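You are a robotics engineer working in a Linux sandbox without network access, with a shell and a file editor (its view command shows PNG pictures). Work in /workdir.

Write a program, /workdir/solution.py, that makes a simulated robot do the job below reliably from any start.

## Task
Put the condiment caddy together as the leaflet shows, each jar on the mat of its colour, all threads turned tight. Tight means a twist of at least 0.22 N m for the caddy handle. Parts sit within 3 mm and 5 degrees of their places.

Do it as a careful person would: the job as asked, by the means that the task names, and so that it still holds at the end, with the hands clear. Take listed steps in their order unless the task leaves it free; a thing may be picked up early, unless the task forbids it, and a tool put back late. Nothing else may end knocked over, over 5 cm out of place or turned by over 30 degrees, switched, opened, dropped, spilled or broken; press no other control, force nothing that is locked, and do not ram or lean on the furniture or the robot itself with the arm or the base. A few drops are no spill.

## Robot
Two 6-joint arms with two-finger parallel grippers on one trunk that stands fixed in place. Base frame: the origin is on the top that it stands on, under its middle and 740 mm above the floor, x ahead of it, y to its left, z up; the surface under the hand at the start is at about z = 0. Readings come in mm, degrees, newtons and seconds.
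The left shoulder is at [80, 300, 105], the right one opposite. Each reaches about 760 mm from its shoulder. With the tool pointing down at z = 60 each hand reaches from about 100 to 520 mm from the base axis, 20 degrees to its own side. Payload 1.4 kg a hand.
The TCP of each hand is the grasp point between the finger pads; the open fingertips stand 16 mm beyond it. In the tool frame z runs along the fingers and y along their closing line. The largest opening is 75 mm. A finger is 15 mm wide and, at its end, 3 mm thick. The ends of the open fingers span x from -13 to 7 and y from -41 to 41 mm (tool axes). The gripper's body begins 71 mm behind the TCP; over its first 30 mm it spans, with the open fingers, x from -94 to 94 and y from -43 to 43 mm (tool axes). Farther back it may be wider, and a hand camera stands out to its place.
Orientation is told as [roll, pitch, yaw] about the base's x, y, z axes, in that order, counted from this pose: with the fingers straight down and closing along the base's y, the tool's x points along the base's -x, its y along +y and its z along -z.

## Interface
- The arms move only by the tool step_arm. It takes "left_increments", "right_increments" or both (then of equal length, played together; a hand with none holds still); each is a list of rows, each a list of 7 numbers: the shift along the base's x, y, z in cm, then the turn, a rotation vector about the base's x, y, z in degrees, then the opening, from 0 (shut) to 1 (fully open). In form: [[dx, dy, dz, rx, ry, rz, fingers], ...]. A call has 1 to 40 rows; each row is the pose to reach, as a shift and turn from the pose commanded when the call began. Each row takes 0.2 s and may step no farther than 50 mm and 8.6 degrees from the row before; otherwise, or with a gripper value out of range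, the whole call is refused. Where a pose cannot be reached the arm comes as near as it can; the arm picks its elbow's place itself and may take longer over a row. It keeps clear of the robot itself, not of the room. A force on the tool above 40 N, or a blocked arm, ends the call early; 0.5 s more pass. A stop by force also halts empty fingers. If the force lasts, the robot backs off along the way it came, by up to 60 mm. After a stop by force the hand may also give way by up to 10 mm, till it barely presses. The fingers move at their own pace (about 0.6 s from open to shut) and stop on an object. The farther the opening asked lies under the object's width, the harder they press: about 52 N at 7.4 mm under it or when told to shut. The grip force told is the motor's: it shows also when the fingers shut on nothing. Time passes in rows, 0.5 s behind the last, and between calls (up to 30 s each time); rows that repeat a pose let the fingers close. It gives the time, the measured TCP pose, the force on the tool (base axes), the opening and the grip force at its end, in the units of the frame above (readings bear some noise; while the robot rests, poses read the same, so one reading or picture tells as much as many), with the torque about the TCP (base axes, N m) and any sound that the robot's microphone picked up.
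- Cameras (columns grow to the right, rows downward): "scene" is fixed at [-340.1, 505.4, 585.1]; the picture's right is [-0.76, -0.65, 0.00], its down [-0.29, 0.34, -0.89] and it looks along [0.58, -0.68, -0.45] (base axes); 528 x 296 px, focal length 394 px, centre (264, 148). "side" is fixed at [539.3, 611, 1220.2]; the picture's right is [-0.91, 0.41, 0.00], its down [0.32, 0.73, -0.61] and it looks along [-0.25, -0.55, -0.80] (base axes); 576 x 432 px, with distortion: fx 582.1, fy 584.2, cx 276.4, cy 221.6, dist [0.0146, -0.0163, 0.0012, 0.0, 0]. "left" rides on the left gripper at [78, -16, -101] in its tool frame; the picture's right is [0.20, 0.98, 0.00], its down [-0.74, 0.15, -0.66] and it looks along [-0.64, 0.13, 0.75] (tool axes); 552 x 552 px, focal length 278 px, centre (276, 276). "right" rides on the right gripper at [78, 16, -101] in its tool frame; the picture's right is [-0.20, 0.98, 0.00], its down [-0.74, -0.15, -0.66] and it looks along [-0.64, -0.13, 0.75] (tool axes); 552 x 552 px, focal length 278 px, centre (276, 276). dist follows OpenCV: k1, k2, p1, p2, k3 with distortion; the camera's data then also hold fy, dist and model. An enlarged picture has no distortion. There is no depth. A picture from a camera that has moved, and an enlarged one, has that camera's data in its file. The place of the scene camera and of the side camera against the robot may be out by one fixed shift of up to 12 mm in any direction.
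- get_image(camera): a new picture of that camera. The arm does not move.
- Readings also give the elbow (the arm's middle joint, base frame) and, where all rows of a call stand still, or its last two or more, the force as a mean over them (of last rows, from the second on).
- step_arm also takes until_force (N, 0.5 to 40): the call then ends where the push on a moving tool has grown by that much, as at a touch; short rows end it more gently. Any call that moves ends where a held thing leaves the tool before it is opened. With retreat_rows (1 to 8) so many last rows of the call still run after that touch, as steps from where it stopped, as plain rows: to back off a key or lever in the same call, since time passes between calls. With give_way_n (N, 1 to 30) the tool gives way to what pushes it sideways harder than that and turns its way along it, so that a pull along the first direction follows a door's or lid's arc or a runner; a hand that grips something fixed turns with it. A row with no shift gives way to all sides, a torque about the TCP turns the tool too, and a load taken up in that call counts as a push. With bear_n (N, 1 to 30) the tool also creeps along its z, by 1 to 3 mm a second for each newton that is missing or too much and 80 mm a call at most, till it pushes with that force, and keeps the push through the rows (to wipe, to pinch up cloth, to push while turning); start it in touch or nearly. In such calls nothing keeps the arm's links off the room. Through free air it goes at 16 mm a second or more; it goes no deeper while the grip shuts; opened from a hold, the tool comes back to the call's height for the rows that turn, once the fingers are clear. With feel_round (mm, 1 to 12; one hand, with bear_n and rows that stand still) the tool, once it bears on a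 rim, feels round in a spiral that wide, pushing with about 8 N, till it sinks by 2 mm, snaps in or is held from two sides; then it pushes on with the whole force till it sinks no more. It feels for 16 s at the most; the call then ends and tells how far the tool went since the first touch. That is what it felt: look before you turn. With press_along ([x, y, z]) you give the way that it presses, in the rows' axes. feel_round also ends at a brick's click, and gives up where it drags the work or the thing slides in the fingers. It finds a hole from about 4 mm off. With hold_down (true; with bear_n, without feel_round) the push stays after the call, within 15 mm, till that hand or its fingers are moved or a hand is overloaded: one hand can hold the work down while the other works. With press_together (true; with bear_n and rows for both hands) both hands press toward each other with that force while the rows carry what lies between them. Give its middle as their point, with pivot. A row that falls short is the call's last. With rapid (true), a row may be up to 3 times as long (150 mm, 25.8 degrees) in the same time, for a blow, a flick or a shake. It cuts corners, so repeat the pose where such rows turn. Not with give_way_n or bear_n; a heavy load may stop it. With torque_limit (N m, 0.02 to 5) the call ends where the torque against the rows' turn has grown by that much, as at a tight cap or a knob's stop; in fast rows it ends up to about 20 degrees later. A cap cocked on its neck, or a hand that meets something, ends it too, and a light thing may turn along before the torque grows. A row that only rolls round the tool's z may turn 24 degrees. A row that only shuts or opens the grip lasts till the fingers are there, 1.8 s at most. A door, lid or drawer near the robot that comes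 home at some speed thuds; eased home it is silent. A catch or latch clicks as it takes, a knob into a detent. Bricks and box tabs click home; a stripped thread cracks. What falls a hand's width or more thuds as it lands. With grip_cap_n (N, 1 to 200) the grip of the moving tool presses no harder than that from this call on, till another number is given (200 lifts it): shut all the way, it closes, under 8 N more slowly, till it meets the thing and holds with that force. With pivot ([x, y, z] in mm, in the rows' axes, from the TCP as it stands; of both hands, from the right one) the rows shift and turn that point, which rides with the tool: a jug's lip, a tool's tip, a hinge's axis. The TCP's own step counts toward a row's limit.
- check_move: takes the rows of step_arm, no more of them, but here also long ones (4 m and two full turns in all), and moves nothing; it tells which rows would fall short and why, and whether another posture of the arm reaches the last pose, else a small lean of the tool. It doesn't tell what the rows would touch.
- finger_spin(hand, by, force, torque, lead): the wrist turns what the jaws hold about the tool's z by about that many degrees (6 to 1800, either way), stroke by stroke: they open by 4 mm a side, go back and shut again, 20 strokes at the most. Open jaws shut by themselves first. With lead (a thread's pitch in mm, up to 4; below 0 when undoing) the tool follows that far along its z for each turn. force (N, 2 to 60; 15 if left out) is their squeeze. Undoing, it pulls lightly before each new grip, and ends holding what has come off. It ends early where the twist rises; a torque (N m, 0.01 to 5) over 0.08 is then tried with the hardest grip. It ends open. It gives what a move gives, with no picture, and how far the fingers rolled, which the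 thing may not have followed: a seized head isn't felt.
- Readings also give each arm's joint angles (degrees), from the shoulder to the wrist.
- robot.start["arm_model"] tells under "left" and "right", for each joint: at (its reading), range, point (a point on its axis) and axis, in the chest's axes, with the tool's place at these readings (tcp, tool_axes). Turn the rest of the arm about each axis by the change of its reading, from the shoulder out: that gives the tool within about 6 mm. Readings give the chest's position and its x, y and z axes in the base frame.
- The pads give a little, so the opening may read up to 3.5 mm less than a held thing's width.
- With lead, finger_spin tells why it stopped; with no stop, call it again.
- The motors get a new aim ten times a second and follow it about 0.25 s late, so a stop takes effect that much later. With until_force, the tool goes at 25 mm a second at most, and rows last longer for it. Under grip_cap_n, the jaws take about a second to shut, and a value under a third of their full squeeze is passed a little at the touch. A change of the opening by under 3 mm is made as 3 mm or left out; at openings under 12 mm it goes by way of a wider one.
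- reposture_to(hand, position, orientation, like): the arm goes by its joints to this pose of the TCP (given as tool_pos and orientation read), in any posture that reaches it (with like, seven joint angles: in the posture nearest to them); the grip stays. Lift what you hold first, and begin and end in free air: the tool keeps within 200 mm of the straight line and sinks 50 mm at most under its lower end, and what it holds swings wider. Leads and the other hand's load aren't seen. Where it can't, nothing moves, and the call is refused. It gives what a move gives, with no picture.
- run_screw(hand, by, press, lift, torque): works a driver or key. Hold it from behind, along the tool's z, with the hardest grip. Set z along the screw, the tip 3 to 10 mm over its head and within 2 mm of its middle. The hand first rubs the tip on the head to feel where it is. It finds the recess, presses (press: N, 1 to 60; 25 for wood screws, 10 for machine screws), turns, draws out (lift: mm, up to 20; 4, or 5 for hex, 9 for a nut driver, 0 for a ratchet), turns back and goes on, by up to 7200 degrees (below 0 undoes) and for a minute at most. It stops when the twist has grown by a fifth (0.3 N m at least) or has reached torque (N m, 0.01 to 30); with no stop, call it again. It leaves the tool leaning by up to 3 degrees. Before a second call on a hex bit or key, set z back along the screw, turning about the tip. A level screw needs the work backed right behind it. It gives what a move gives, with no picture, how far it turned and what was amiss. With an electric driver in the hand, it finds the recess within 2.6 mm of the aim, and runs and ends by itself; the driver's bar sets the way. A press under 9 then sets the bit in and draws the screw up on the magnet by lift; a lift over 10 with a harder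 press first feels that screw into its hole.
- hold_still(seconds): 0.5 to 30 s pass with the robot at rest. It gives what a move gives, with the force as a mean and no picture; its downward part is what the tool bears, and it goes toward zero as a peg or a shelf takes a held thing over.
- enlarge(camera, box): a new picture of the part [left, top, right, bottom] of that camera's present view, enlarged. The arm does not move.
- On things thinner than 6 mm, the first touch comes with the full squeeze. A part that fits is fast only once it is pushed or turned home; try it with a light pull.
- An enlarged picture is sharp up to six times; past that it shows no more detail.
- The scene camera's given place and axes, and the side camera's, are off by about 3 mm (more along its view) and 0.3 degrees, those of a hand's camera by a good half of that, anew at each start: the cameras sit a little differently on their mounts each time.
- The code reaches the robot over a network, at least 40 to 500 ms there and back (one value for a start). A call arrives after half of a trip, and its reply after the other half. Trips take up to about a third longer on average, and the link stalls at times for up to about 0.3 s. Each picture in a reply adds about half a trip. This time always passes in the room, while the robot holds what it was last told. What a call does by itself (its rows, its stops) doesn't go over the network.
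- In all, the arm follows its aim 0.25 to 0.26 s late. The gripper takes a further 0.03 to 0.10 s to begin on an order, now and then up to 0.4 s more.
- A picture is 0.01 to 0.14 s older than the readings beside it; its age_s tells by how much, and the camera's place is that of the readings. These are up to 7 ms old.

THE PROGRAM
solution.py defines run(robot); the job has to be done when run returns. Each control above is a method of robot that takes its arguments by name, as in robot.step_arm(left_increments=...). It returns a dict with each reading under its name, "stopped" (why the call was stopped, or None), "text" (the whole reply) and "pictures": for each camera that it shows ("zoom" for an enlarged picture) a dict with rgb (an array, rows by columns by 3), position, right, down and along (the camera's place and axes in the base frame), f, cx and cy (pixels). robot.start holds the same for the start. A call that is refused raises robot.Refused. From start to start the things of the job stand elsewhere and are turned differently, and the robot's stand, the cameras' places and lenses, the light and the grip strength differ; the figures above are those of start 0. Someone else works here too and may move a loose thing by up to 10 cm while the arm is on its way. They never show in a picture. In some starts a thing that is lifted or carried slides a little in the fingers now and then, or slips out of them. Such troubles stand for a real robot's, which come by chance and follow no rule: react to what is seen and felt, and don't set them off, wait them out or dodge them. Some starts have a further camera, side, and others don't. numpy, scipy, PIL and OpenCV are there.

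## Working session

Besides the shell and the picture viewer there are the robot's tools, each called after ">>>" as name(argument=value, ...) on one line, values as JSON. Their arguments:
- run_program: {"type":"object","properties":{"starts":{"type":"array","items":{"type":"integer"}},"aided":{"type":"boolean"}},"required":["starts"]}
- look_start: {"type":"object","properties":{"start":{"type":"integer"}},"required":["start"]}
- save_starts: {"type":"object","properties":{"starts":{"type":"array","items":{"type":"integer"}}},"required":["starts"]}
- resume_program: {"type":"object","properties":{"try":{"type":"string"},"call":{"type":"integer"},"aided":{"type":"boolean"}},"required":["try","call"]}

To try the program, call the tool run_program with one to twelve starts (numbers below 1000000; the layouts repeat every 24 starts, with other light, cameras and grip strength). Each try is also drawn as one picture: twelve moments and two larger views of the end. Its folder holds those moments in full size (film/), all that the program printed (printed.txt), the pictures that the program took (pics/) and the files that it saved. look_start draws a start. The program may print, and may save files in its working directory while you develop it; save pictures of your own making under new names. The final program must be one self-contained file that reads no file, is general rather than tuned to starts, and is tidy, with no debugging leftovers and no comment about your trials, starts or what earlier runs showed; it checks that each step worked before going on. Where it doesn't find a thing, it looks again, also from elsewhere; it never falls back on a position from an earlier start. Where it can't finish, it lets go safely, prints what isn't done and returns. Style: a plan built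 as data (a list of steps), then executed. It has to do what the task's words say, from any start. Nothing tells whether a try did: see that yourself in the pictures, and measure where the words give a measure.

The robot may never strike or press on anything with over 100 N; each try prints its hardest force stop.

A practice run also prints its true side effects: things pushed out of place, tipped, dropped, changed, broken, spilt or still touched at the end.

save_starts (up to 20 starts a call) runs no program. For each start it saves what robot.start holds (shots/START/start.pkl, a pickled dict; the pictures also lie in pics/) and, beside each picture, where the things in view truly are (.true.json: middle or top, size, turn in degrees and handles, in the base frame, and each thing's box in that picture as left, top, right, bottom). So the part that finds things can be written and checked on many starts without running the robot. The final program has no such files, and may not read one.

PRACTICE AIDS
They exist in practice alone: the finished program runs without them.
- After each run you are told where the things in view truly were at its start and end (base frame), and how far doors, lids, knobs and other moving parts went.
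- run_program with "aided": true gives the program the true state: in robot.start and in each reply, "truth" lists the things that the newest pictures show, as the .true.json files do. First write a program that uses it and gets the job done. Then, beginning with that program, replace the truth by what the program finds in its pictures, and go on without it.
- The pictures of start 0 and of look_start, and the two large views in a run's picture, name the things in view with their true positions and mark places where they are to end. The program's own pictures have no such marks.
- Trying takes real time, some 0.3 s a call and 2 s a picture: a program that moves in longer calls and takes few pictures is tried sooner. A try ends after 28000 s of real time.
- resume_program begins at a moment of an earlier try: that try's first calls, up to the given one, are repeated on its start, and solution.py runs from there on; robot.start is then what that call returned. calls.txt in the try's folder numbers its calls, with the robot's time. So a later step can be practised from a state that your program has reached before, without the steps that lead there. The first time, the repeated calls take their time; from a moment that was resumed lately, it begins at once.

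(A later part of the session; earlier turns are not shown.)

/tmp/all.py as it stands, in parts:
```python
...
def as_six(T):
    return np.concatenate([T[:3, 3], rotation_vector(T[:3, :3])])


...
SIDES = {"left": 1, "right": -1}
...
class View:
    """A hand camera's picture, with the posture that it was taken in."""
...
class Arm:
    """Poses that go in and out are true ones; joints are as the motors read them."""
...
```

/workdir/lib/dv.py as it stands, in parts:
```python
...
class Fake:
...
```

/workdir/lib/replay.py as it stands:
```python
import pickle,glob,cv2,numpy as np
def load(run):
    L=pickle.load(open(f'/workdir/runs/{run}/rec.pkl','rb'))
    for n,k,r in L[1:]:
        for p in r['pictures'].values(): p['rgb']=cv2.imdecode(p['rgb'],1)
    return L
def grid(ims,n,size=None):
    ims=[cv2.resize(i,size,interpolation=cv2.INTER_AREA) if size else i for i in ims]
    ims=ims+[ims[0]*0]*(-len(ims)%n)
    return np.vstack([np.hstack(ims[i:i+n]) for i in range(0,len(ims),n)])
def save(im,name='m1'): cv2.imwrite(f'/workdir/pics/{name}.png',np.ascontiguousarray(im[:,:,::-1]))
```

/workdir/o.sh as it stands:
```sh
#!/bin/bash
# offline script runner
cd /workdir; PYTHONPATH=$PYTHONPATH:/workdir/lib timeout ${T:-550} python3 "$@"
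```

>>> run_program(starts=[12,13,14,15,16,17,18,19])

```text
start 12: the program ran to its end; ended at 1499 s after 639 calls; force stops 0; side effects: none; picture: runs/034_start12/film.png
truly, at the start (base frame, mm): caddy base middle [315.0, 155.0, 42.0], turned -90.0 degrees; ring plate middle [462.0, 543.0, 12.0], turned -74.0 degrees; brass pillar middle [219.0, -222.0, 22.0], turned -8.0 degrees; condiment spoon middle [406.0, -1.0, 69.0], turned -70.0 degrees; chilli flake jar middle [462.0, 104.0, 35.0], turned 85.0 degrees; jar lid middle [281.0, -35.0, 15.0], turned 120.0 degrees; brass pillar middle [319.0, -348.0, 22.0], turned 9.0 degrees; condiment spoon middle [421.0, -40.0, 69.0], turned -70.0 degrees; sugar jar middle [446.0, 333.0, 35.0], turned 48.0 degrees; jar lid middle [147.0, 188.0, 15.0], turned 78.0 degrees; brass pillar middle [194.0, 58.0, 22.0], turned -89.0 degrees; condiment spoon middle [435.0, -80.0, 69.0], turned -70.0 degrees; fish sauce jar middle [183.0, 454.0, 35.0], turned -140.0 degrees; jar lid middle [136.0, 563.0, 15.0], turned -110.0 degrees; brass pillar middle [204.0, -351.0, 22.0], turned -142.0 degrees; condiment spoon middle [449.0, -119.0, 69.0], turned -70.0 degrees
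truly, at the end (base frame, mm): caddy base middle [315.0, 155.0, 42.0], turned -90.0 degrees; ring plate middle [314.0, 155.0, 59.0], turned 180.0 degrees; brass pillar middle [314.0, 73.0, 35.0], turned 54.0 degrees; condiment spoon middle [233.0, 73.0, 72.0], turned -90.0 degrees; chilli flake jar middle [270.0, 199.0, 57.0], turned 53.0 degrees; jar lid middle [357.0, 110.0, 100.0], turned 149.0 degrees; brass pillar middle [232.0, 155.0, 35.0], turned 99.0 degrees; condiment spoon middle [396.0, 236.0, 72.0], turned -90.0 degrees; sugar jar middle [269.0, 111.0, 57.0], turned 3.0 degrees; jar lid middle [271.0, 199.0, 100.0], turned 80.0 degrees; brass pillar middle [396.0, 155.0, 35.0], turned -133.0 degrees; condiment spoon middle [232.0, 238.0, 72.0], turned -91.0 degrees; fish sauce jar middle [357.0, 110.0, 57.0], turned 144.0 degrees; jar lid middle [359.0, 198.0, 100.0], turned 158.0 degrees; brass pillar middle [315.0, 237.0, 35.0], turned -7.0 degrees; condiment spoon middle [397.0, 73.0, 72.0], turned -87.0 degrees
ring plate: the left arm was stopped: stopped in row 6 (left hand): the held thing left the tool; the commanded pose is now the measured one; looking again
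green jar: the left arm was stopped: stopped in row 8 (left hand): the held thing left the tool; the commanded pose is now the measured one; looking again
green jar: the green jar is not where it should be; looking again
The caddy is put together.

start 13: the simulator could not run this start; take another

start 14: the program ran to its end; ended at 1408 s after 572 calls; force stops 0; side effects: none; picture: runs/034_start14/film.png
truly, at the start (base frame, mm): caddy base middle [270.0, -249.0, 42.0], turned 89.0 degrees; ring plate middle [492.0, 84.0, 12.0], turned 108.0 degrees; brass pillar middle [281.0, -585.0, 22.0], turned 148.0 degrees; condiment spoon middle [389.0, -432.0, 69.0], turned -90.0 degrees; chilli flake jar middle [484.0, -608.0, 35.0], turned 6.0 degrees; jar lid middle [100.0, -561.0, 15.0], turned 93.0 degrees; brass pillar middle [468.0, -376.0, 22.0], turned 94.0 degrees; condiment spoon middle [389.0, -474.0, 69.0], turned -90.0 degrees; sugar jar middle [145.0, -89.0, 35.0], turned -90.0 degrees; jar lid middle [323.0, -32.0, 15.0], turned 160.0 degrees; brass pillar middle [222.0, -653.0, 22.0], turned -58.0 degrees; condiment spoon middle [390.0, -516.0, 69.0], turned -90.0 degrees; fish sauce jar middle [308.0, 81.0, 35.0], turned 91.0 degrees; jar lid middle [314.0, 178.0, 15.0], turned -42.0 degrees; brass pillar middle [309.0, -742.0, 22.0], turned -107.0 degrees; condiment spoon middle [390.0, -558.0, 69.0], turned -90.0 degrees
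truly, at the end (base frame, mm): caddy base middle [270.0, -249.0, 42.0], turned 89.0 degrees; ring plate middle [269.0, -249.0, 59.0], turned 88.0 degrees; brass pillar middle [187.0, -247.0, 35.0], turned -124.0 degrees; condiment spoon middle [353.0, -168.0, 72.0], turned 87.0 degrees; chilli flake jar middle [312.0, -294.0, 57.0], turned 78.0 degrees; jar lid middle [311.0, -294.0, 100.0], turned 166.0 degrees; brass pillar middle [268.0, -330.0, 35.0], turned -177.0 degrees; condiment spoon middle [189.0, -166.0, 72.0], turned 89.0 degrees; sugar jar middle [314.0, -207.0, 57.0], turned -152.0 degrees; jar lid middle [225.0, -291.0, 100.0], turned 113.0 degrees; brass pillar middle [272.0, -166.0, 35.0], turned 31.0 degrees; condiment spoon middle [185.0, -329.0, 72.0], turned 89.0 degrees; fish sauce jar middle [226.0, -204.0, 57.0], turned 59.0 degrees; jar lid middle [315.0, -207.0, 100.0], turned -89.0 degrees; condiment spoon middle [349.0, -333.0, 72.0], turned 88.0 degrees; chilli vinegar jar middle [224.0, -292.0, 57.0], turned -68.0 degrees
handle: the right arm finds no clear way; looking again
handle: the right arm was stopped: stopped in row 6 (right hand): the held thing left the tool; the commanded pose is now the measured one; looking again
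The caddy is put together.

start 15: the program ran to its end; ended at 1737 s after 402 calls; force stops 0; side effects: none; picture: runs/034_start15/film.png
truly, at the start (base frame, mm): caddy base middle [340.0, -240.0, 42.0], turned -90.0 degrees; ring plate middle [518.0, 29.0, 12.0], turned -176.0 degrees; brass pillar middle [394.0, -111.0, 22.0], turned 50.0 degrees; condiment spoon middle [404.0, -420.0, 69.0], turned -90.0 degrees; chilli flake jar middle [121.0, -492.0, 35.0], turned -120.0 degrees; jar lid middle [122.0, -627.0, 15.0], turned 164.0 degrees; brass pillar middle [296.0, -511.0, 22.0], turned 156.0 degrees; condiment spoon middle [404.0, -462.0, 69.0], turned -90.0 degrees; sugar jar middle [148.0, -91.0, 35.0], turned -90.0 degrees; jar lid middle [435.0, 208.0, 15.0], turned 173.0 degrees; brass pillar middle [357.0, -371.0, 22.0], turned -70.0 degrees; condiment spoon middle [404.0, -504.0, 69.0], turned -90.0 degrees; fish sauce jar middle [230.0, -66.0, 35.0], turned -134.0 degrees; jar lid middle [153.0, 211.0, 15.0], turned 78.0 degrees; brass pillar middle [434.0, -481.0, 22.0], turned 120.0 degrees; condiment spoon middle [404.0, -546.0, 69.0], turned -90.0 degrees
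truly, at the end (base frame, mm): caddy base middle [340.0, -240.0, 42.0], turned -90.0 degrees; ring plate middle [518.0, 29.0, 12.0], turned -176.0 degrees; brass pillar middle [349.0, -128.0, 9.0], turned 79.0 degrees; condiment spoon middle [404.0, -420.0, 69.0], turned -90.0 degrees; chilli flake jar middle [121.0, -492.0, 35.0], turned -120.0 degrees; jar lid middle [122.0, -627.0, 15.0], turned 164.0 degrees; brass pillar middle [340.0, -322.0, 35.0], turned -159.0 degrees; condiment spoon middle [404.0, -462.0, 69.0], turned -90.0 degrees; sugar jar middle [148.0, -91.0, 35.0], turned -90.0 degrees; jar lid middle [435.0, 208.0, 15.0], turned 173.0 degrees; brass pillar middle [257.0, -241.0, 35.0], turned -63.0 degrees; condiment spoon middle [404.0, -504.0, 69.0], turned -90.0 degrees; fish sauce jar middle [230.0, -66.0, 35.0], turned -134.0 degrees; jar lid middle [153.0, 211.0, 15.0], turned 78.0 degrees; brass pillar middle [422.0, -239.0, 35.0], turned 166.0 degrees; condiment spoon middle [404.0, -546.0, 69.0], turned -90.0 degrees
pillar 2: the right arm was stopped: stopped in row 8 (right hand): the held thing left the tool; the commanded pose is now the measured one; looking again
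pillar 2: the pillar has slipped out of the hand; looking again
pillar 2: the right arm was stopped: stopped in row 1 (right hand): the held thing left the tool; the commanded pose is now the measured one; looking again
pillar 4: no hand can bring a pillar to its place; looking again
pillar 4: no hand can bring a pillar to its place; looking again
pillar 4: no hand can bring a pillar to its place; looking again
pillar 4: no hand can bring a pillar to its place; looking again
pillar 4: no hand can bring a pillar to its place; looking again
pillar 4: no hand can bring a pillar to its place; looking again
pillar 4: no hand can bring a pillar to its place; looking again
pillar 4: no hand can bring a pillar to its place; looking again
pillar 4: no hand can bring a pillar to its place; looking again
pillar 4: no hand can bring a pillar to its place; looking again
Giving up: pillar 4 has been tried too often.  Not done: pillar 4, ring plate, green jar, brown jar, red jar, white jar, lid on the green jar, lid on the brown jar, lid on the red jar, lid on the white jar, spoon 1, spoon 2, spoon 3, spoon 4, handle

start 16: the program ran to its end; ended at 1378 s after 680 calls; force stops 0; side effects: none; picture: runs/034_start16/film.png
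truly, at the start (base frame, mm): caddy base middle [235.0, 96.0, 42.0], turned -110.0 degrees; ring plate middle [345.0, 341.0, 12.0], turned 5.0 degrees; brass pillar middle [263.0, -353.0, 22.0], turned 2.0 degrees; condiment spoon middle [408.0, -119.0, 69.0], turned -90.0 degrees; chilli flake jar middle [392.0, -403.0, 35.0], turned -15.0 degrees; jar lid middle [128.0, -186.0, 15.0], turned 125.0 degrees; brass pillar middle [445.0, 34.0, 22.0], turned -172.0 degrees; condiment spoon middle [408.0, -161.0, 69.0], turned -90.0 degrees; sugar jar middle [448.0, -32.0, 35.0], turned 24.0 degrees; jar lid middle [500.0, 519.0, 15.0], turned 167.0 degrees; brass pillar middle [465.0, -188.0, 22.0], turned -108.0 degrees; condiment spoon middle [408.0, -203.0, 69.0], turned -90.0 degrees; fish sauce jar middle [441.0, 97.0, 35.0], turned 111.0 degrees; jar lid middle [213.0, 572.0, 15.0], turned -8.0 degrees; brass pillar middle [438.0, -249.0, 22.0], turned 66.0 degrees; condiment spoon middle [415.0, -238.0, 68.0], turned -78.0 degrees
truly, at the end (base frame, mm): caddy base middle [235.0, 96.0, 42.0], turned -110.0 degrees; ring plate middle [234.0, 96.0, 59.0], turned -20.0 degrees; brass pillar middle [207.0, 19.0, 35.0], turned 88.0 degrees; condiment spoon middle [130.0, 47.0, 72.0], turned -109.0 degrees; chilli flake jar middle [207.0, 153.0, 57.0], turned 69.0 degrees; jar lid middle [177.0, 69.0, 100.0], turned -179.0 degrees; brass pillar middle [312.0, 68.0, 35.0], turned -147.0 degrees; condiment spoon middle [284.0, -9.0, 72.0], turned -109.0 degrees; sugar jar middle [177.0, 70.0, 57.0], turned 63.0 degrees; jar lid middle [206.0, 153.0, 100.0], turned 88.0 degrees; fish sauce jar middle [259.0, 40.0, 57.0], turned 61.0 degrees; jar lid middle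 [289.0, 122.0, 100.0], turned -102.0 degrees; brass pillar middle [263.0, 174.0, 35.0], turned 93.0 degrees; condiment spoon middle [185.0, 201.0, 72.0], turned -108.0 degrees; chilli vinegar jar middle [290.0, 122.0, 57.0], turned -156.0 degrees; jar lid middle [259.0, 41.0, 100.0], turned -126.0 degrees
pillar 4: the right arm finds no clear way; looking again
The caddy is put together.

start 17: the program ran to its end; ended at 1246 s after 553 calls; force stops 0; side effects: none; picture: runs/034_start17/film.png
truly, at the start (base frame, mm): caddy base middle [291.0, -263.0, 42.0], turned -89.0 degrees; ring plate middle [439.0, 63.0, 12.0], turned -109.0 degrees; brass pillar middle [477.0, -628.0, 22.0], turned -97.0 degrees; condiment spoon middle [404.0, -420.0, 69.0], turned -90.0 degrees; chilli flake jar middle [440.0, -206.0, 35.0], turned -174.0 degrees; jar lid middle [222.0, -467.0, 15.0], turned 175.0 degrees; brass pillar middle [161.0, -635.0, 22.0], turned 164.0 degrees; condiment spoon middle [404.0, -462.0, 69.0], turned -90.0 degrees; sugar jar middle [123.0, -185.0, 35.0], turned -114.0 degrees; jar lid middle [149.0, 52.0, 15.0], turned -33.0 degrees; brass pillar middle [374.0, -716.0, 22.0], turned -142.0 degrees; condiment spoon middle [404.0, -504.0, 69.0], turned -90.0 degrees; fish sauce jar middle [252.0, -70.0, 35.0], turned 8.0 degrees; jar lid middle [234.0, 114.0, 15.0], turned 79.0 degrees; brass pillar middle [204.0, -402.0, 22.0], turned -40.0 degrees; condiment spoon middle [404.0, -546.0, 69.0], turned -90.0 degrees
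truly, at the end (base frame, mm): caddy base middle [291.0, -263.0, 42.0], turned -89.0 degrees; ring plate middle [292.0, -264.0, 59.0], turned -179.0 degrees; brass pillar middle [290.0, -181.0, 35.0], turned -65.0 degrees; condiment spoon middle [372.0, -180.0, 72.0], turned -87.0 degrees; chilli flake jar middle [247.0, -221.0, 57.0], turned -175.0 degrees; jar lid middle [334.0, -220.0, 100.0], turned -123.0 degrees; brass pillar middle [293.0, -345.0, 35.0], turned -135.0 degrees; condiment spoon middle [207.0, -184.0, 72.0], turned -88.0 degrees; sugar jar middle [249.0, -310.0, 57.0], turned -143.0 degrees; jar lid middle [335.0, -308.0, 100.0], turned -106.0 degrees; brass pillar middle [209.0, -265.0, 35.0], turned -97.0 degrees; condiment spoon middle [375.0, -344.0, 72.0], turned -89.0 degrees; fish sauce jar middle [335.0, -308.0, 57.0], turned -39.0 degrees; jar lid middle [250.0, -310.0, 100.0], turned 20.0 degrees; brass pillar middle [373.0, -261.0, 35.0], turned 6.0 degrees; condiment spoon middle [212.0, -348.0, 72.0], turned -90.0 degrees
green jar: the green jar is not where it should be; looking again
handle: the right arm finds no clear way; looking again
The caddy is put together.

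start 18: the program ran to its end; ended at 2343 s after 1042 calls; force stops 0; side effects: none; picture: runs/034_start18/film.png
truly, at the start (base frame, mm): caddy base middle [291.0, 222.0, 42.0], turned -86.0 degrees; ring plate middle [420.0, 502.0, 12.0], turned -89.0 degrees; brass pillar middle [270.0, 53.0, 22.0], turned -125.0 degrees; condiment spoon middle [354.0, 30.0, 69.0], turned -90.0 degrees; chilli flake jar middle [45.0, 144.0, 35.0], turned -71.0 degrees; jar lid middle [221.0, -259.0, 15.0], turned -42.0 degrees; brass pillar middle [270.0, -169.0, 22.0], turned 100.0 degrees; condiment spoon middle [354.0, -12.0, 69.0], turned -90.0 degrees; sugar jar middle [130.0, 460.0, 35.0], turned 173.0 degrees; jar lid middle [265.0, 528.0, 15.0], turned 88.0 degrees; brass pillar middle [130.0, 202.0, 22.0], turned 5.0 degrees; condiment spoon middle [354.0, -54.0, 69.0], turned -90.0 degrees; fish sauce jar middle [5.0, 570.0, 35.0], turned -114.0 degrees; jar lid middle [285.0, 707.0, 15.0], turned -129.0 degrees; brass pillar middle [398.0, 18.0, 22.0], turned 86.0 degrees; condiment spoon middle [354.0, -96.0, 69.0], turned -90.0 degrees
truly, at the end (base frame, mm): caddy base middle [291.0, 222.0, 42.0], turned -86.0 degrees; ring plate middle [290.0, 222.0, 59.0], turned -176.0 degrees; brass pillar middle [208.0, 217.0, 35.0], turned -105.0 degrees; condiment spoon middle [378.0, 145.0, 72.0], turned -88.0 degrees; chilli flake jar middle [243.0, 263.0, 57.0], turned -21.0 degrees; jar lid middle [249.0, 175.0, 100.0], turned 100.0 degrees; brass pillar middle [284.0, 304.0, 35.0], turned -151.0 degrees; condiment spoon middle [366.0, 309.0, 72.0], turned -86.0 degrees; sugar jar middle [249.0, 174.0, 57.0], turned -1.0 degrees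; jar lid middle [331.0, 269.0, 100.0], turned 32.0 degrees; brass pillar middle [296.0, 140.0, 35.0], turned -22.0 degrees; condiment spoon middle [204.0, 297.0, 72.0], turned -84.0 degrees; fish sauce jar middle [337.0, 181.0, 57.0], turned 171.0 degrees; jar lid middle [337.0, 180.0, 100.0], turned 144.0 degrees; brass pillar middle [373.0, 228.0, 35.0], turned 75.0 degrees; condiment spoon middle [215.0, 135.0, 72.0], turned -85.0 degrees
brown jar: the brown jar is not where it should be; looking again
white jar: the white jar does not go in; looking again
white jar: no white jar is seen; looking again
white jar: the fingers do not get round the white jar; looking again
white jar: no white jar is seen; looking again
white jar: no white jar is seen; looking again
white jar: no white jar is seen; looking again
lid on the white jar: the lid is not where it should be; looking again
The caddy is put together.

start 19: the program ran to its end; ended at 1374 s after 574 calls; force stops 0; side effects: none; picture: runs/034_start19/film.png
truly, at the start (base frame, mm): caddy base middle [272.0, 147.0, 42.0], turned -170.0 degrees; ring plate middle [464.0, 440.0, 12.0], turned 174.0 degrees; brass pillar middle [197.0, -132.0, 22.0], turned -142.0 degrees; condiment spoon middle [380.0, -17.0, 69.0], turned -89.0 degrees; chilli flake jar middle [268.0, -180.0, 35.0], turned 102.0 degrees; jar lid middle [323.0, -269.0, 15.0], turned -160.0 degrees; brass pillar middle [479.0, 147.0, 22.0], turned 180.0 degrees; condiment spoon middle [381.0, -59.0, 69.0], turned -89.0 degrees; sugar jar middle [157.0, 570.0, 35.0], turned -44.0 degrees; jar lid middle [181.0, 379.0, 15.0], turned 17.0 degrees; brass pillar middle [484.0, -204.0, 22.0], turned 65.0 degrees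; condiment spoon middle [381.0, -101.0, 69.0], turned -89.0 degrees; fish sauce jar middle [475.0, 619.0, 35.0], turned 122.0 degrees; jar lid middle [276.0, 610.0, 15.0], turned -52.0 degrees; brass pillar middle [491.0, -163.0, 22.0], turned -13.0 degrees; condiment spoon middle [382.0, -143.0, 69.0], turned -89.0 degrees
truly, at the end (base frame, mm): caddy base middle [272.0, 147.0, 42.0], turned -170.0 degrees; ring plate middle [272.0, 148.0, 59.0], turned 99.0 degrees; brass pillar middle [192.0, 134.0, 35.0], turned -117.0 degrees; condiment spoon middle [367.0, 80.0, 72.0], turned -170.0 degrees; chilli flake jar middle [308.0, 198.0, 57.0], turned 140.0 degrees; jar lid middle [221.0, 185.0, 100.0], turned -106.0 degrees; brass pillar middle [286.0, 67.0, 35.0], turned -125.0 degrees; condiment spoon middle [340.0, 242.0, 72.0], turned -172.0 degrees; sugar jar middle [221.0, 185.0, 57.0], turned -155.0 degrees; jar lid middle [307.0, 198.0, 100.0], turned -79.0 degrees; brass pillar middle [353.0, 161.0, 35.0], turned 119.0 degrees; condiment spoon middle [205.0, 53.0, 72.0], turned -171.0 degrees; fish sauce jar middle [235.0, 96.0, 57.0], turned 43.0 degrees; jar lid middle [322.0, 111.0, 100.0], turned -148.0 degrees; brass pillar middle [258.0, 229.0, 35.0], turned -1.0 degrees; condiment spoon middle [178.0, 215.0, 72.0], turned -116.0 degrees
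pillar 3: the right arm was stopped: stopped in row 6 (right hand): the held thing left the tool; the commanded pose is now the measured one; looking again
The caddy is put together.
```

View /workdir/runs/034_start15/film.png

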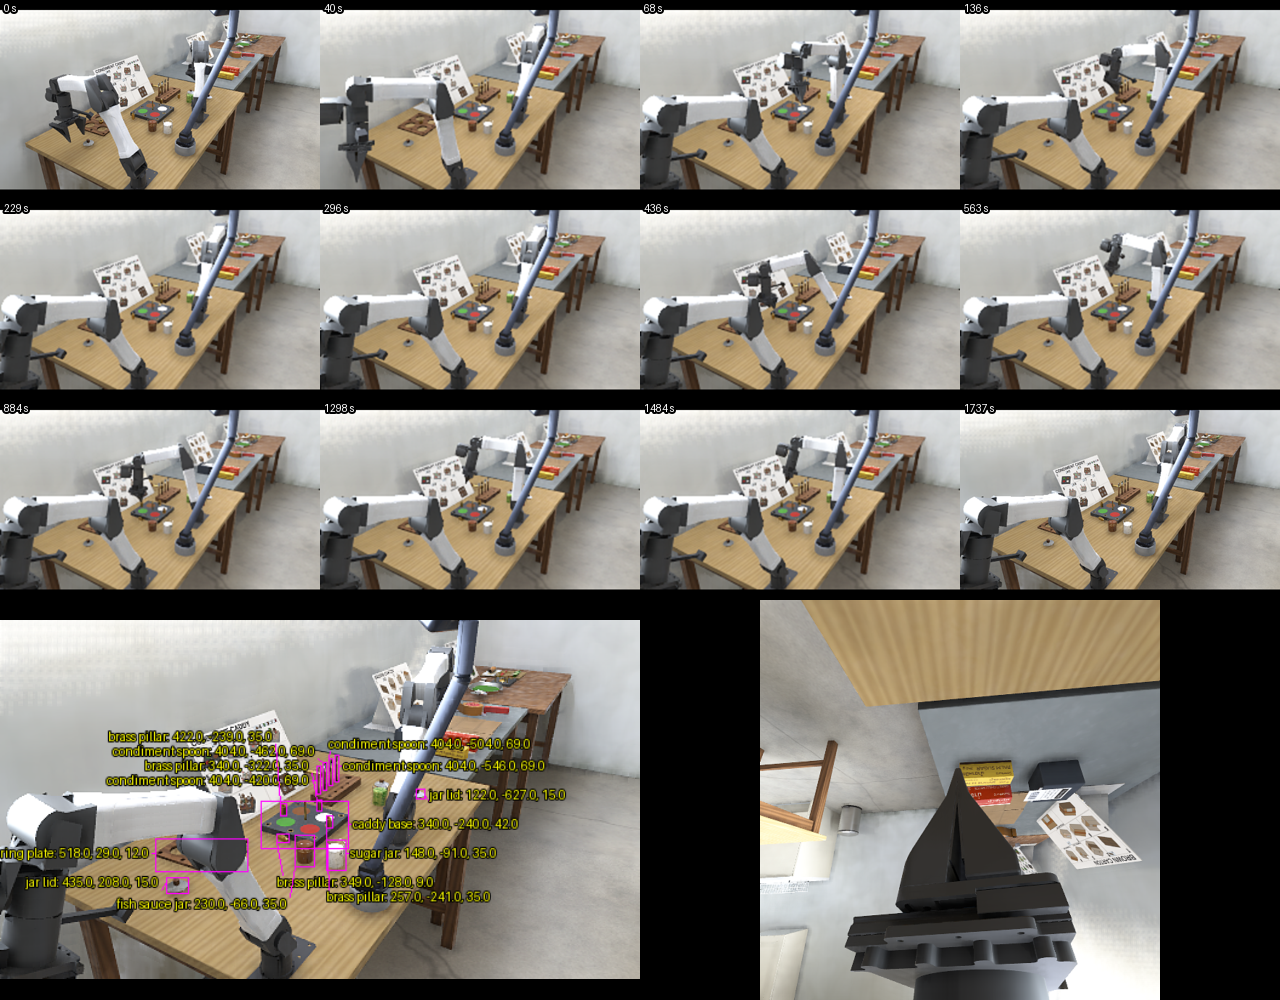

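View /workdir/runs/034_start18/film.png

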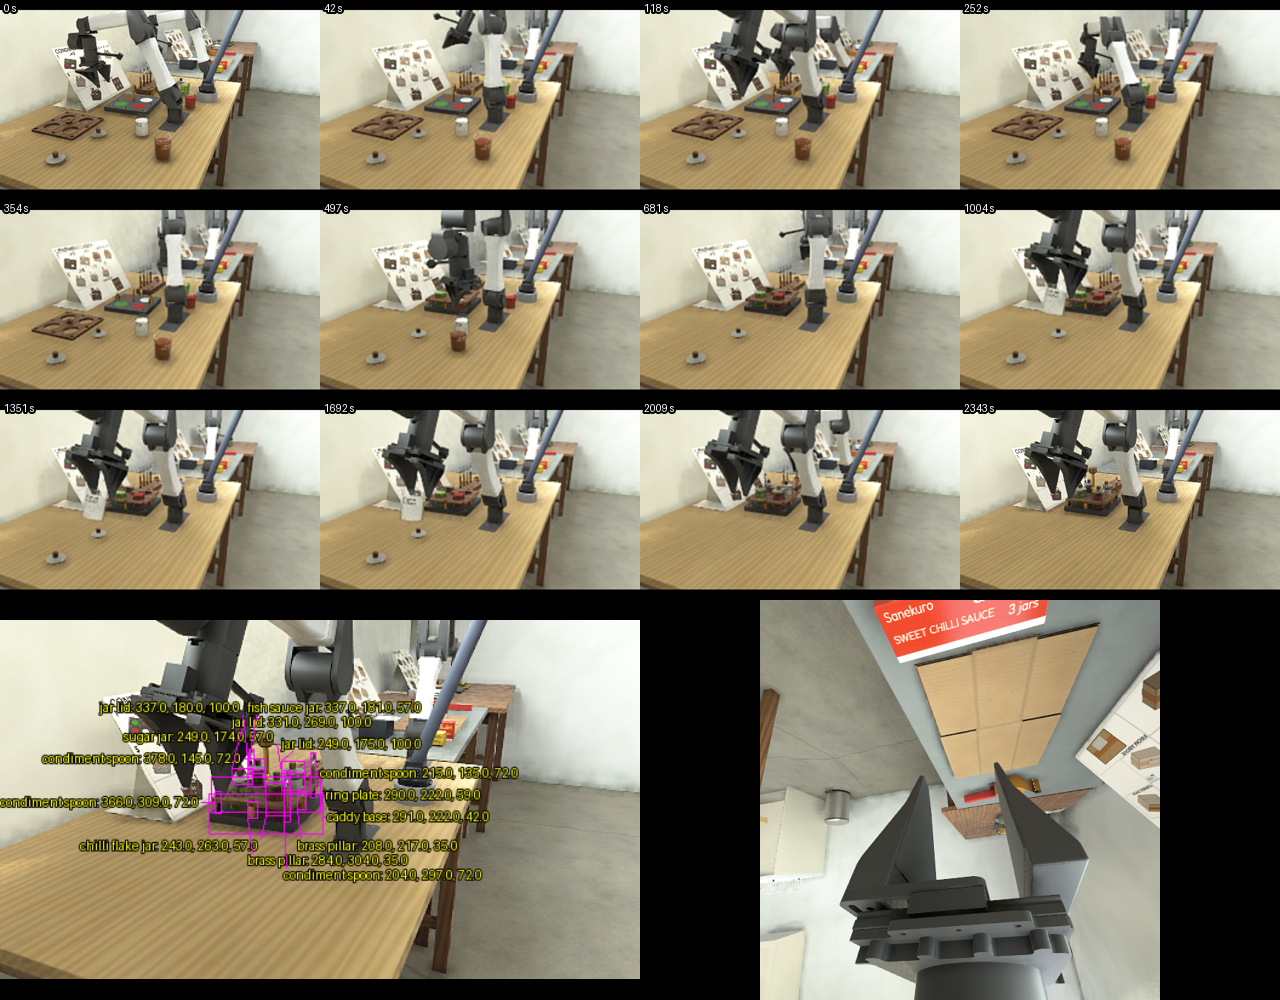

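```bash
cd /workdir; ls runs/034_start18 ; ls runs/034_start18/pics | wc -l; sed -n 95,110p runs/034_start18/calls.txt | cut -c1-330; cat runs/034_start18/pics/$(ls runs/034_start18/pics | sed -n 21p); ls runs/034_start18/pics | tail -4
```

```text
calls.txt
film
film.png
pics
printed.txt
solution.py
760
95 244.0 s get_image
96 252.2 s step_arm
97 252.3 s get_image
98 253.8 s step_arm
99 256.1 s step_arm
100 256.2 s get_image
101 257.5 s step_arm
102 259.2 s step_arm
103 259.3 s get_image
104 263.1 s step_arm
105 263.1 s get_image
106 264.9 s step_arm
107 265.0 s get_image
108 266.6 s step_arm
109 268.2 s step_arm
110 269.4 s step_arm
{"position": [274.5, 552.1, 393.1], "right": [0.8569, 0.4239, 0.2935], "down": [0.3536, -0.8974, 0.2639], "along": [0.3752, -0.1224, -0.9188], "f": 277.9, "cx": 276.0, "cy": 276.0, "age_s": 0.071}995_left.json
995_left.png
999_left.json
999_left.png
```

```bash
cd /workdir; cat > lib/sheet.py <<'E'
import sys,glob,cv2,numpy as np,re
run,a,b=sys.argv[1],int(sys.argv[2]),int(sys.argv[3]); step=int(sys.argv[4]) if len(sys.argv)>4 else 1; size=int(sys.argv[5]) if len(sys.argv)>5 else 200
F=sorted((int(f.split('/')[-1].split('_')[0]),f) for f in glob.glob(f'/workdir/runs/{run}/pics/*.png'))
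F=[x for x in F if a<=x[0]<=b][::step]; ims=[]
for n,f in F:
    im=cv2.resize(cv2.imread(f),(size,size),interpolation=cv2.INTER_AREA); cv2.putText(im,f.split('/')[-1][:-4],(2,13),0,.45,(0,0,255),1); ims.append(im)
c=1600//size
while len(ims)%c: ims.append(0*ims[0])
cv2.imwrite('/workdir/pics/m1.png',np.vstack([np.hstack(ims[i:i+c]) for i in range(0,len(ims),c)])); print(len(F))
E
awk '$2>640 && $2<1750' runs/034_start18/calls.txt | awk 'NR==1||NR%25==0' | tr '\n' ';'; python3 lib/sheet.py 034_start18 400 640 2
```

```text
321 641.3 s step_arm;345 677.0 s get_image;370 754.6 s get_image;395 800.0 s step_arm;420 902.7 s step_arm;445 943.4 s get_image;470 1033.8 s get_image;495 1105.9 s step_arm;520 1152.3 s get_image;545 1250.4 s get_image;570 1294.7 s step_arm;595 1371.2 s step_arm;620 1437.4 s get_image;645 1480.5 s step_arm;670 1583.5 s step_arm;695 1630.5 s get_image;720 1701.0 s get_image;745 1744.0 s get_image;54
```

View /workdir/pics/m1.png

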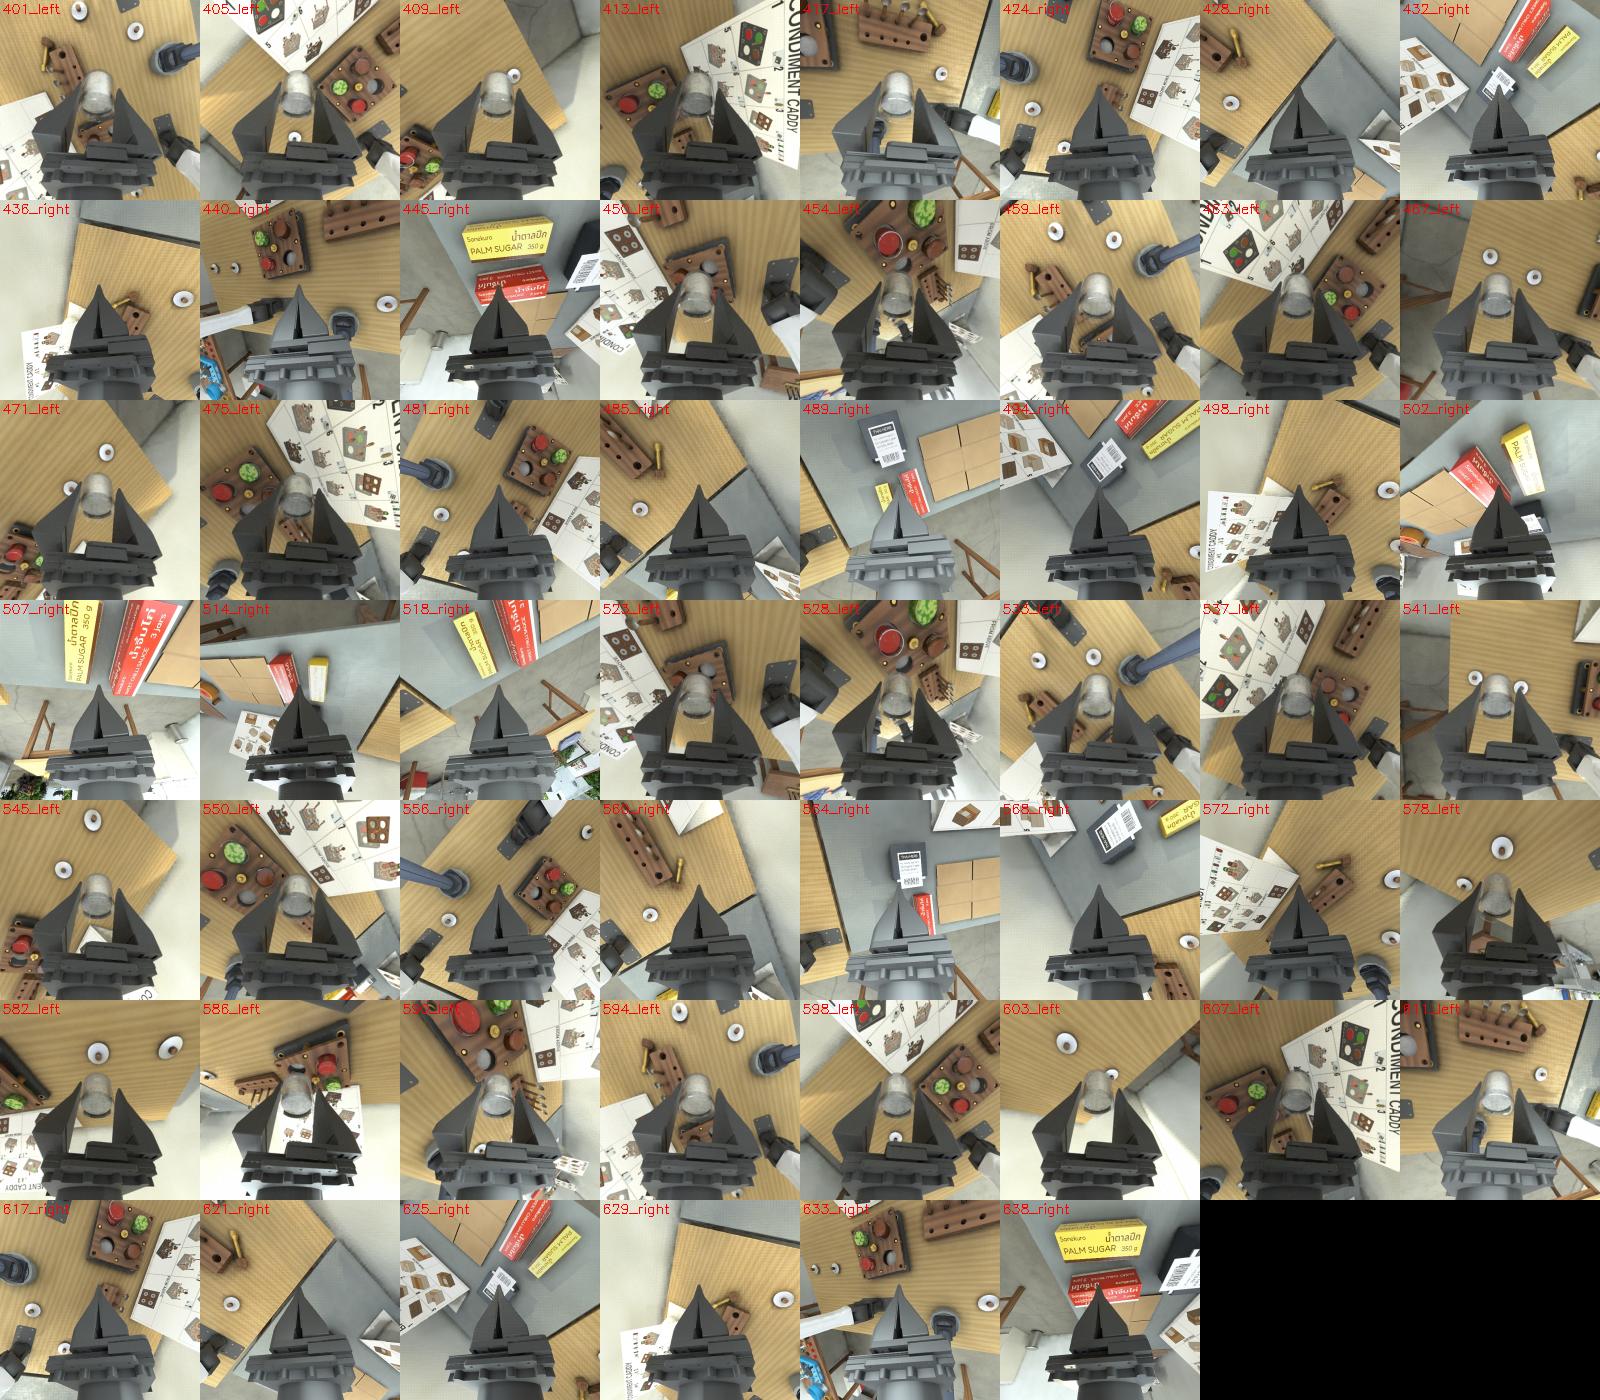

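```bash
cd /workdir; python3 lib/sheet.py 034_start18 322 392 1 266; sed -n '/^335 /,/^392 /p' runs/034_start18/calls.txt | awk '{printf "%s:%s:%s ",$1,$2,substr($4,1,4)}'; echo; for f in $(ls runs/034_start18/pics/3[3-8]?_left.json); do python3 -c "
import json,sys;d=json.load(open('$f'));print('$f'[-13:-10],d['position'],d['along'])"; done
```

```text
13
335:660.4:step 336:661.3:step 337:662.3:step 338:663.2:step 339:664.8:step 340:666.0:step 341:668.0:step 342:672.9:step 343:672.9:get_ 344:677.0:step 345:677.0:get_ 346:680.8:step 347:680.9:get_ 348:683.2:step 349:683.3:get_ 350:687.4:step 351:692.1:step 352:692.1:get_ 353:696.1:step 354:696.2:get_ 355:700.3:step 356:700.4:get_ 357:702.3:step 358:702.3:get_ 359:739.1:step 360:739.1:get_ 361:741.3:step 362:741.3:get_ 363:743.4:step 364:743.4:get_ 365:745.4:step 366:745.5:get_ 367:747.5:step 368:747.5:get_ 369:754.6:step 370:754.6:get_ 371:756.7:step 372:756.7:get_ 373:758.7:step 374:758.8:get_ 375:760.8:step 376:760.9:get_ 377:762.9:step 378:762.9:get_ 379:770.1:step 380:772.8:step 381:779.8:step 382:779.8:get_ 383:782.1:step 384:782.2:get_ 385:784.2:step 386:784.2:get_ 387:786.3:step 388:786.3:get_ 389:788.5:step 390:788.8:get_ 391:795.8:step 392:795.9:get_ 
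330 [167.8, 191.4, 215.8] [0.6642, -0.1647, -0.7292]
338 [169.3, 191.6, 210.7] [0.6918, -0.1811, -0.6991]
347 [169.1, 193.8, 207.2] [0.6957, -0.1802, -0.6954]
356 [167.8, 188.5, 208.6] [0.6973, -0.1675, -0.697]
368 [137.0, 75.4, 165.6] [0.3303, -0.7085, -0.6237]
370 [138.2, 73.8, 155.8] [0.3271, -0.7049, -0.6294]
380 [-10.1, 77.5, 286.8] [0.7585, 0.0387, -0.6505]
382 [97.4, 158.3, 300.9] [0.4161, -0.7246, -0.5493]
385 [282.6, 115.7, 319.4] [-0.5725, -0.4828, -0.6627]
387 [94.6, 197.7, 274.6] [-0.1062, -0.7817, -0.6146]
```

View /workdir/pics/m1.png

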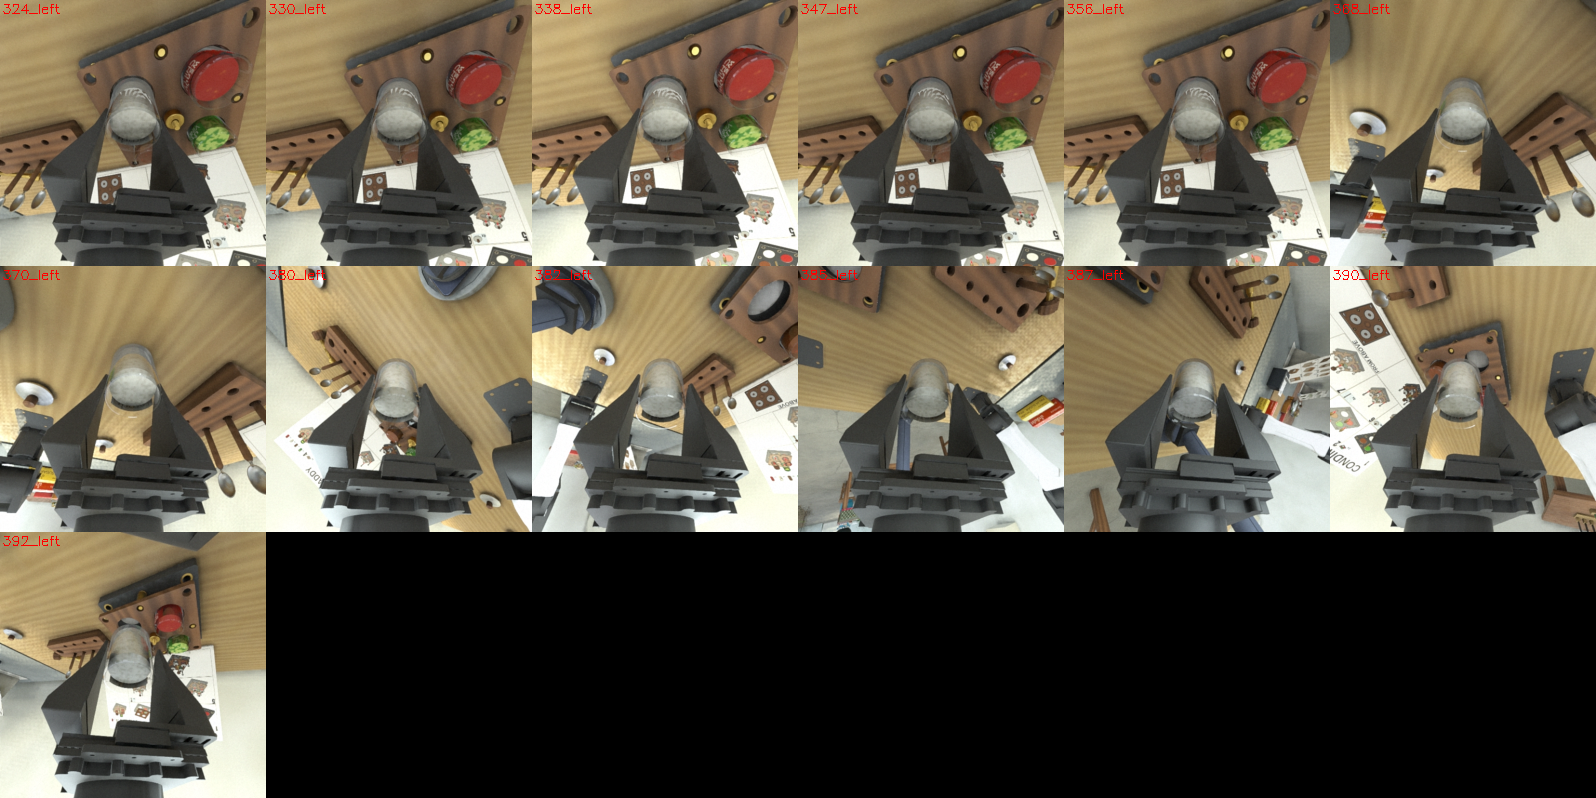

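```bash
cd /workdir; cat > lib/mounts.py <<'E'
from dv import *
for s in range(4):
    st=pickle.load(open(f'/workdir/shots/{s}/start.pkl','rb'))
    for n in SIDES:
        v=View(Arm(Fake(st),n),st['pictures'][n]); print(s,n,as_six(v.mount).round(2),v.focal)
E
./o.sh lib/mounts.py; cat runs/034_start18/pics/000_left.json; echo; head -20 runs/034_start18/calls.txt; cat runs/034_start18/printed.txt | head; ls runs/034_start18/pics | head -12; cat lib/offplan.py
```

```text
0 left [  76.9  -16.1 -101.6  -34.5  -27.9   74.7] 277.9
0 right [  78.3   16.  -101.2  -29.6  -36.2   96.8] 277.9
1 left [  77.   -16.5 -101.9  -34.2  -27.9   74.7] 277.9
1 right [  78.2   16.2 -101.5  -29.5  -36.3   96.7] 277.9
2 left [  77.6  -17.  -101.8  -34.5  -28.    74.7] 277.9
2 right [  77.9   16.7 -101.1  -29.6  -36.3   96.9] 277.9
3 left [  77.2  -16.6 -101.6  -34.3  -28.    74.7] 277.9
3 right [  78.    16.6 -101.2  -29.4  -36.3   96.9] 277.9
{"position": [320.8, 280.6, 228.3], "right": [-0.2026, 0.9793, -0.0003], "down": [0.7466, 0.1547, 0.6471], "along": [0.6337, 0.1309, -0.7624], "f": 277.9, "cx": 276.0, "cy": 276.0, "age_s": 0.081}
1 2.6 s step_arm
2 6.7 s step_arm
3 9.3 s step_arm
4 13.3 s step_arm
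5 19.8 s step_arm
6 19.8 s get_image
7 21.9 s step_arm
8 21.9 s get_image
9 24.0 s step_arm
10 24.0 s get_image
11 26.1 s step_arm
12 26.1 s get_image
13 28.2 s step_arm
14 28.2 s get_image
15 35.3 s step_arm
16 35.3 s get_image
17 37.6 s step_arm
18 37.6 s get_image
19 39.7 s step_arm
20 39.7 s get_image
brown jar: the brown jar is not where it should be; looking again
white jar: the white jar does not go in; looking again
white jar: no white jar is seen; looking again
white jar: the fingers do not get round the white jar; looking again
white jar: no white jar is seen; looking again
white jar: no white jar is seen; looking again
white jar: no white jar is seen; looking again
lid on the white jar: the lid is not where it should be; looking again
The caddy is put together.
000_left.json
000_left.png
000_right.json
000_right.png
000_scene.json
000_scene.png
000_side.json
000_side.png
009_left.json
009_left.png
011_left.json
011_left.png
import sys; sys.path.insert(0,'/workdir/lib')
from dv import *
def job_from(start,things):
    j=Job(Fake(start)); j.things=[Thing(KINDS[k],p) for k,p in things]; j.caddy=[j.things[0]]
    for a in j.arms: a.q=parked(a)
    return j
def dry(j,steps=None,routes=True):
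    tot=time.time()
    for step in steps or PLAN:
        for n in range(4):
            seat=Seat(j.caddy[0],step.seat,step.rims,ROUND if step.then else step.kind.spin,bool(step.then)); t=time.time()
            try: c=j.choose(step,seat)
            except Trouble as e: print('  !!',step.text,e); break
            a=c.arm; tk=c.take@inverse(c.hold); pt=c.seat.pose@inverse(c.hold); t1=time.time()-t; t=time.time(); note=''
            if routes:
                try:
                    j.other(a).q=parked(j.other(a)); a.opening=a.width=c.width+13
                    q=a.solve_leaning(raised(tk,58)); route(j.space(a),q); a.q=a.solve(raised(tk,28)); a.load=c.thing; a.hold=c.hold; a.opening=a.width=c.width
                    q=a.solve_leaning(raised(pt,c.seat.rims[0]+24)); route(j.space(a),q)
                except Trouble as e: note='!! '+str(e)
                a.load=None; q=a.solve_leaning(raised(pt,60)); a.q=q if q is not None else a.solve_leaning(raised(pt,38))
            home=c.seat.support is j.caddy[0]
            print('  ',step.text[:16].ljust(16),a.name[0],'%.1f'%c.cost,polar(a,tk)[[1,3,4]].round(),polar(a,pt)[[1,3,4]].round(),'' if home else f'spot {c.seat.pose[:2,3].round()}','%.1fs %.1fs'%(t1,time.time()-t),note,flush=True)
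            c.thing.pose=c.seat.pose
            if home: j.caddy.append(c.thing); break
    print('  total %.0fs'%(time.time()-tot))
```

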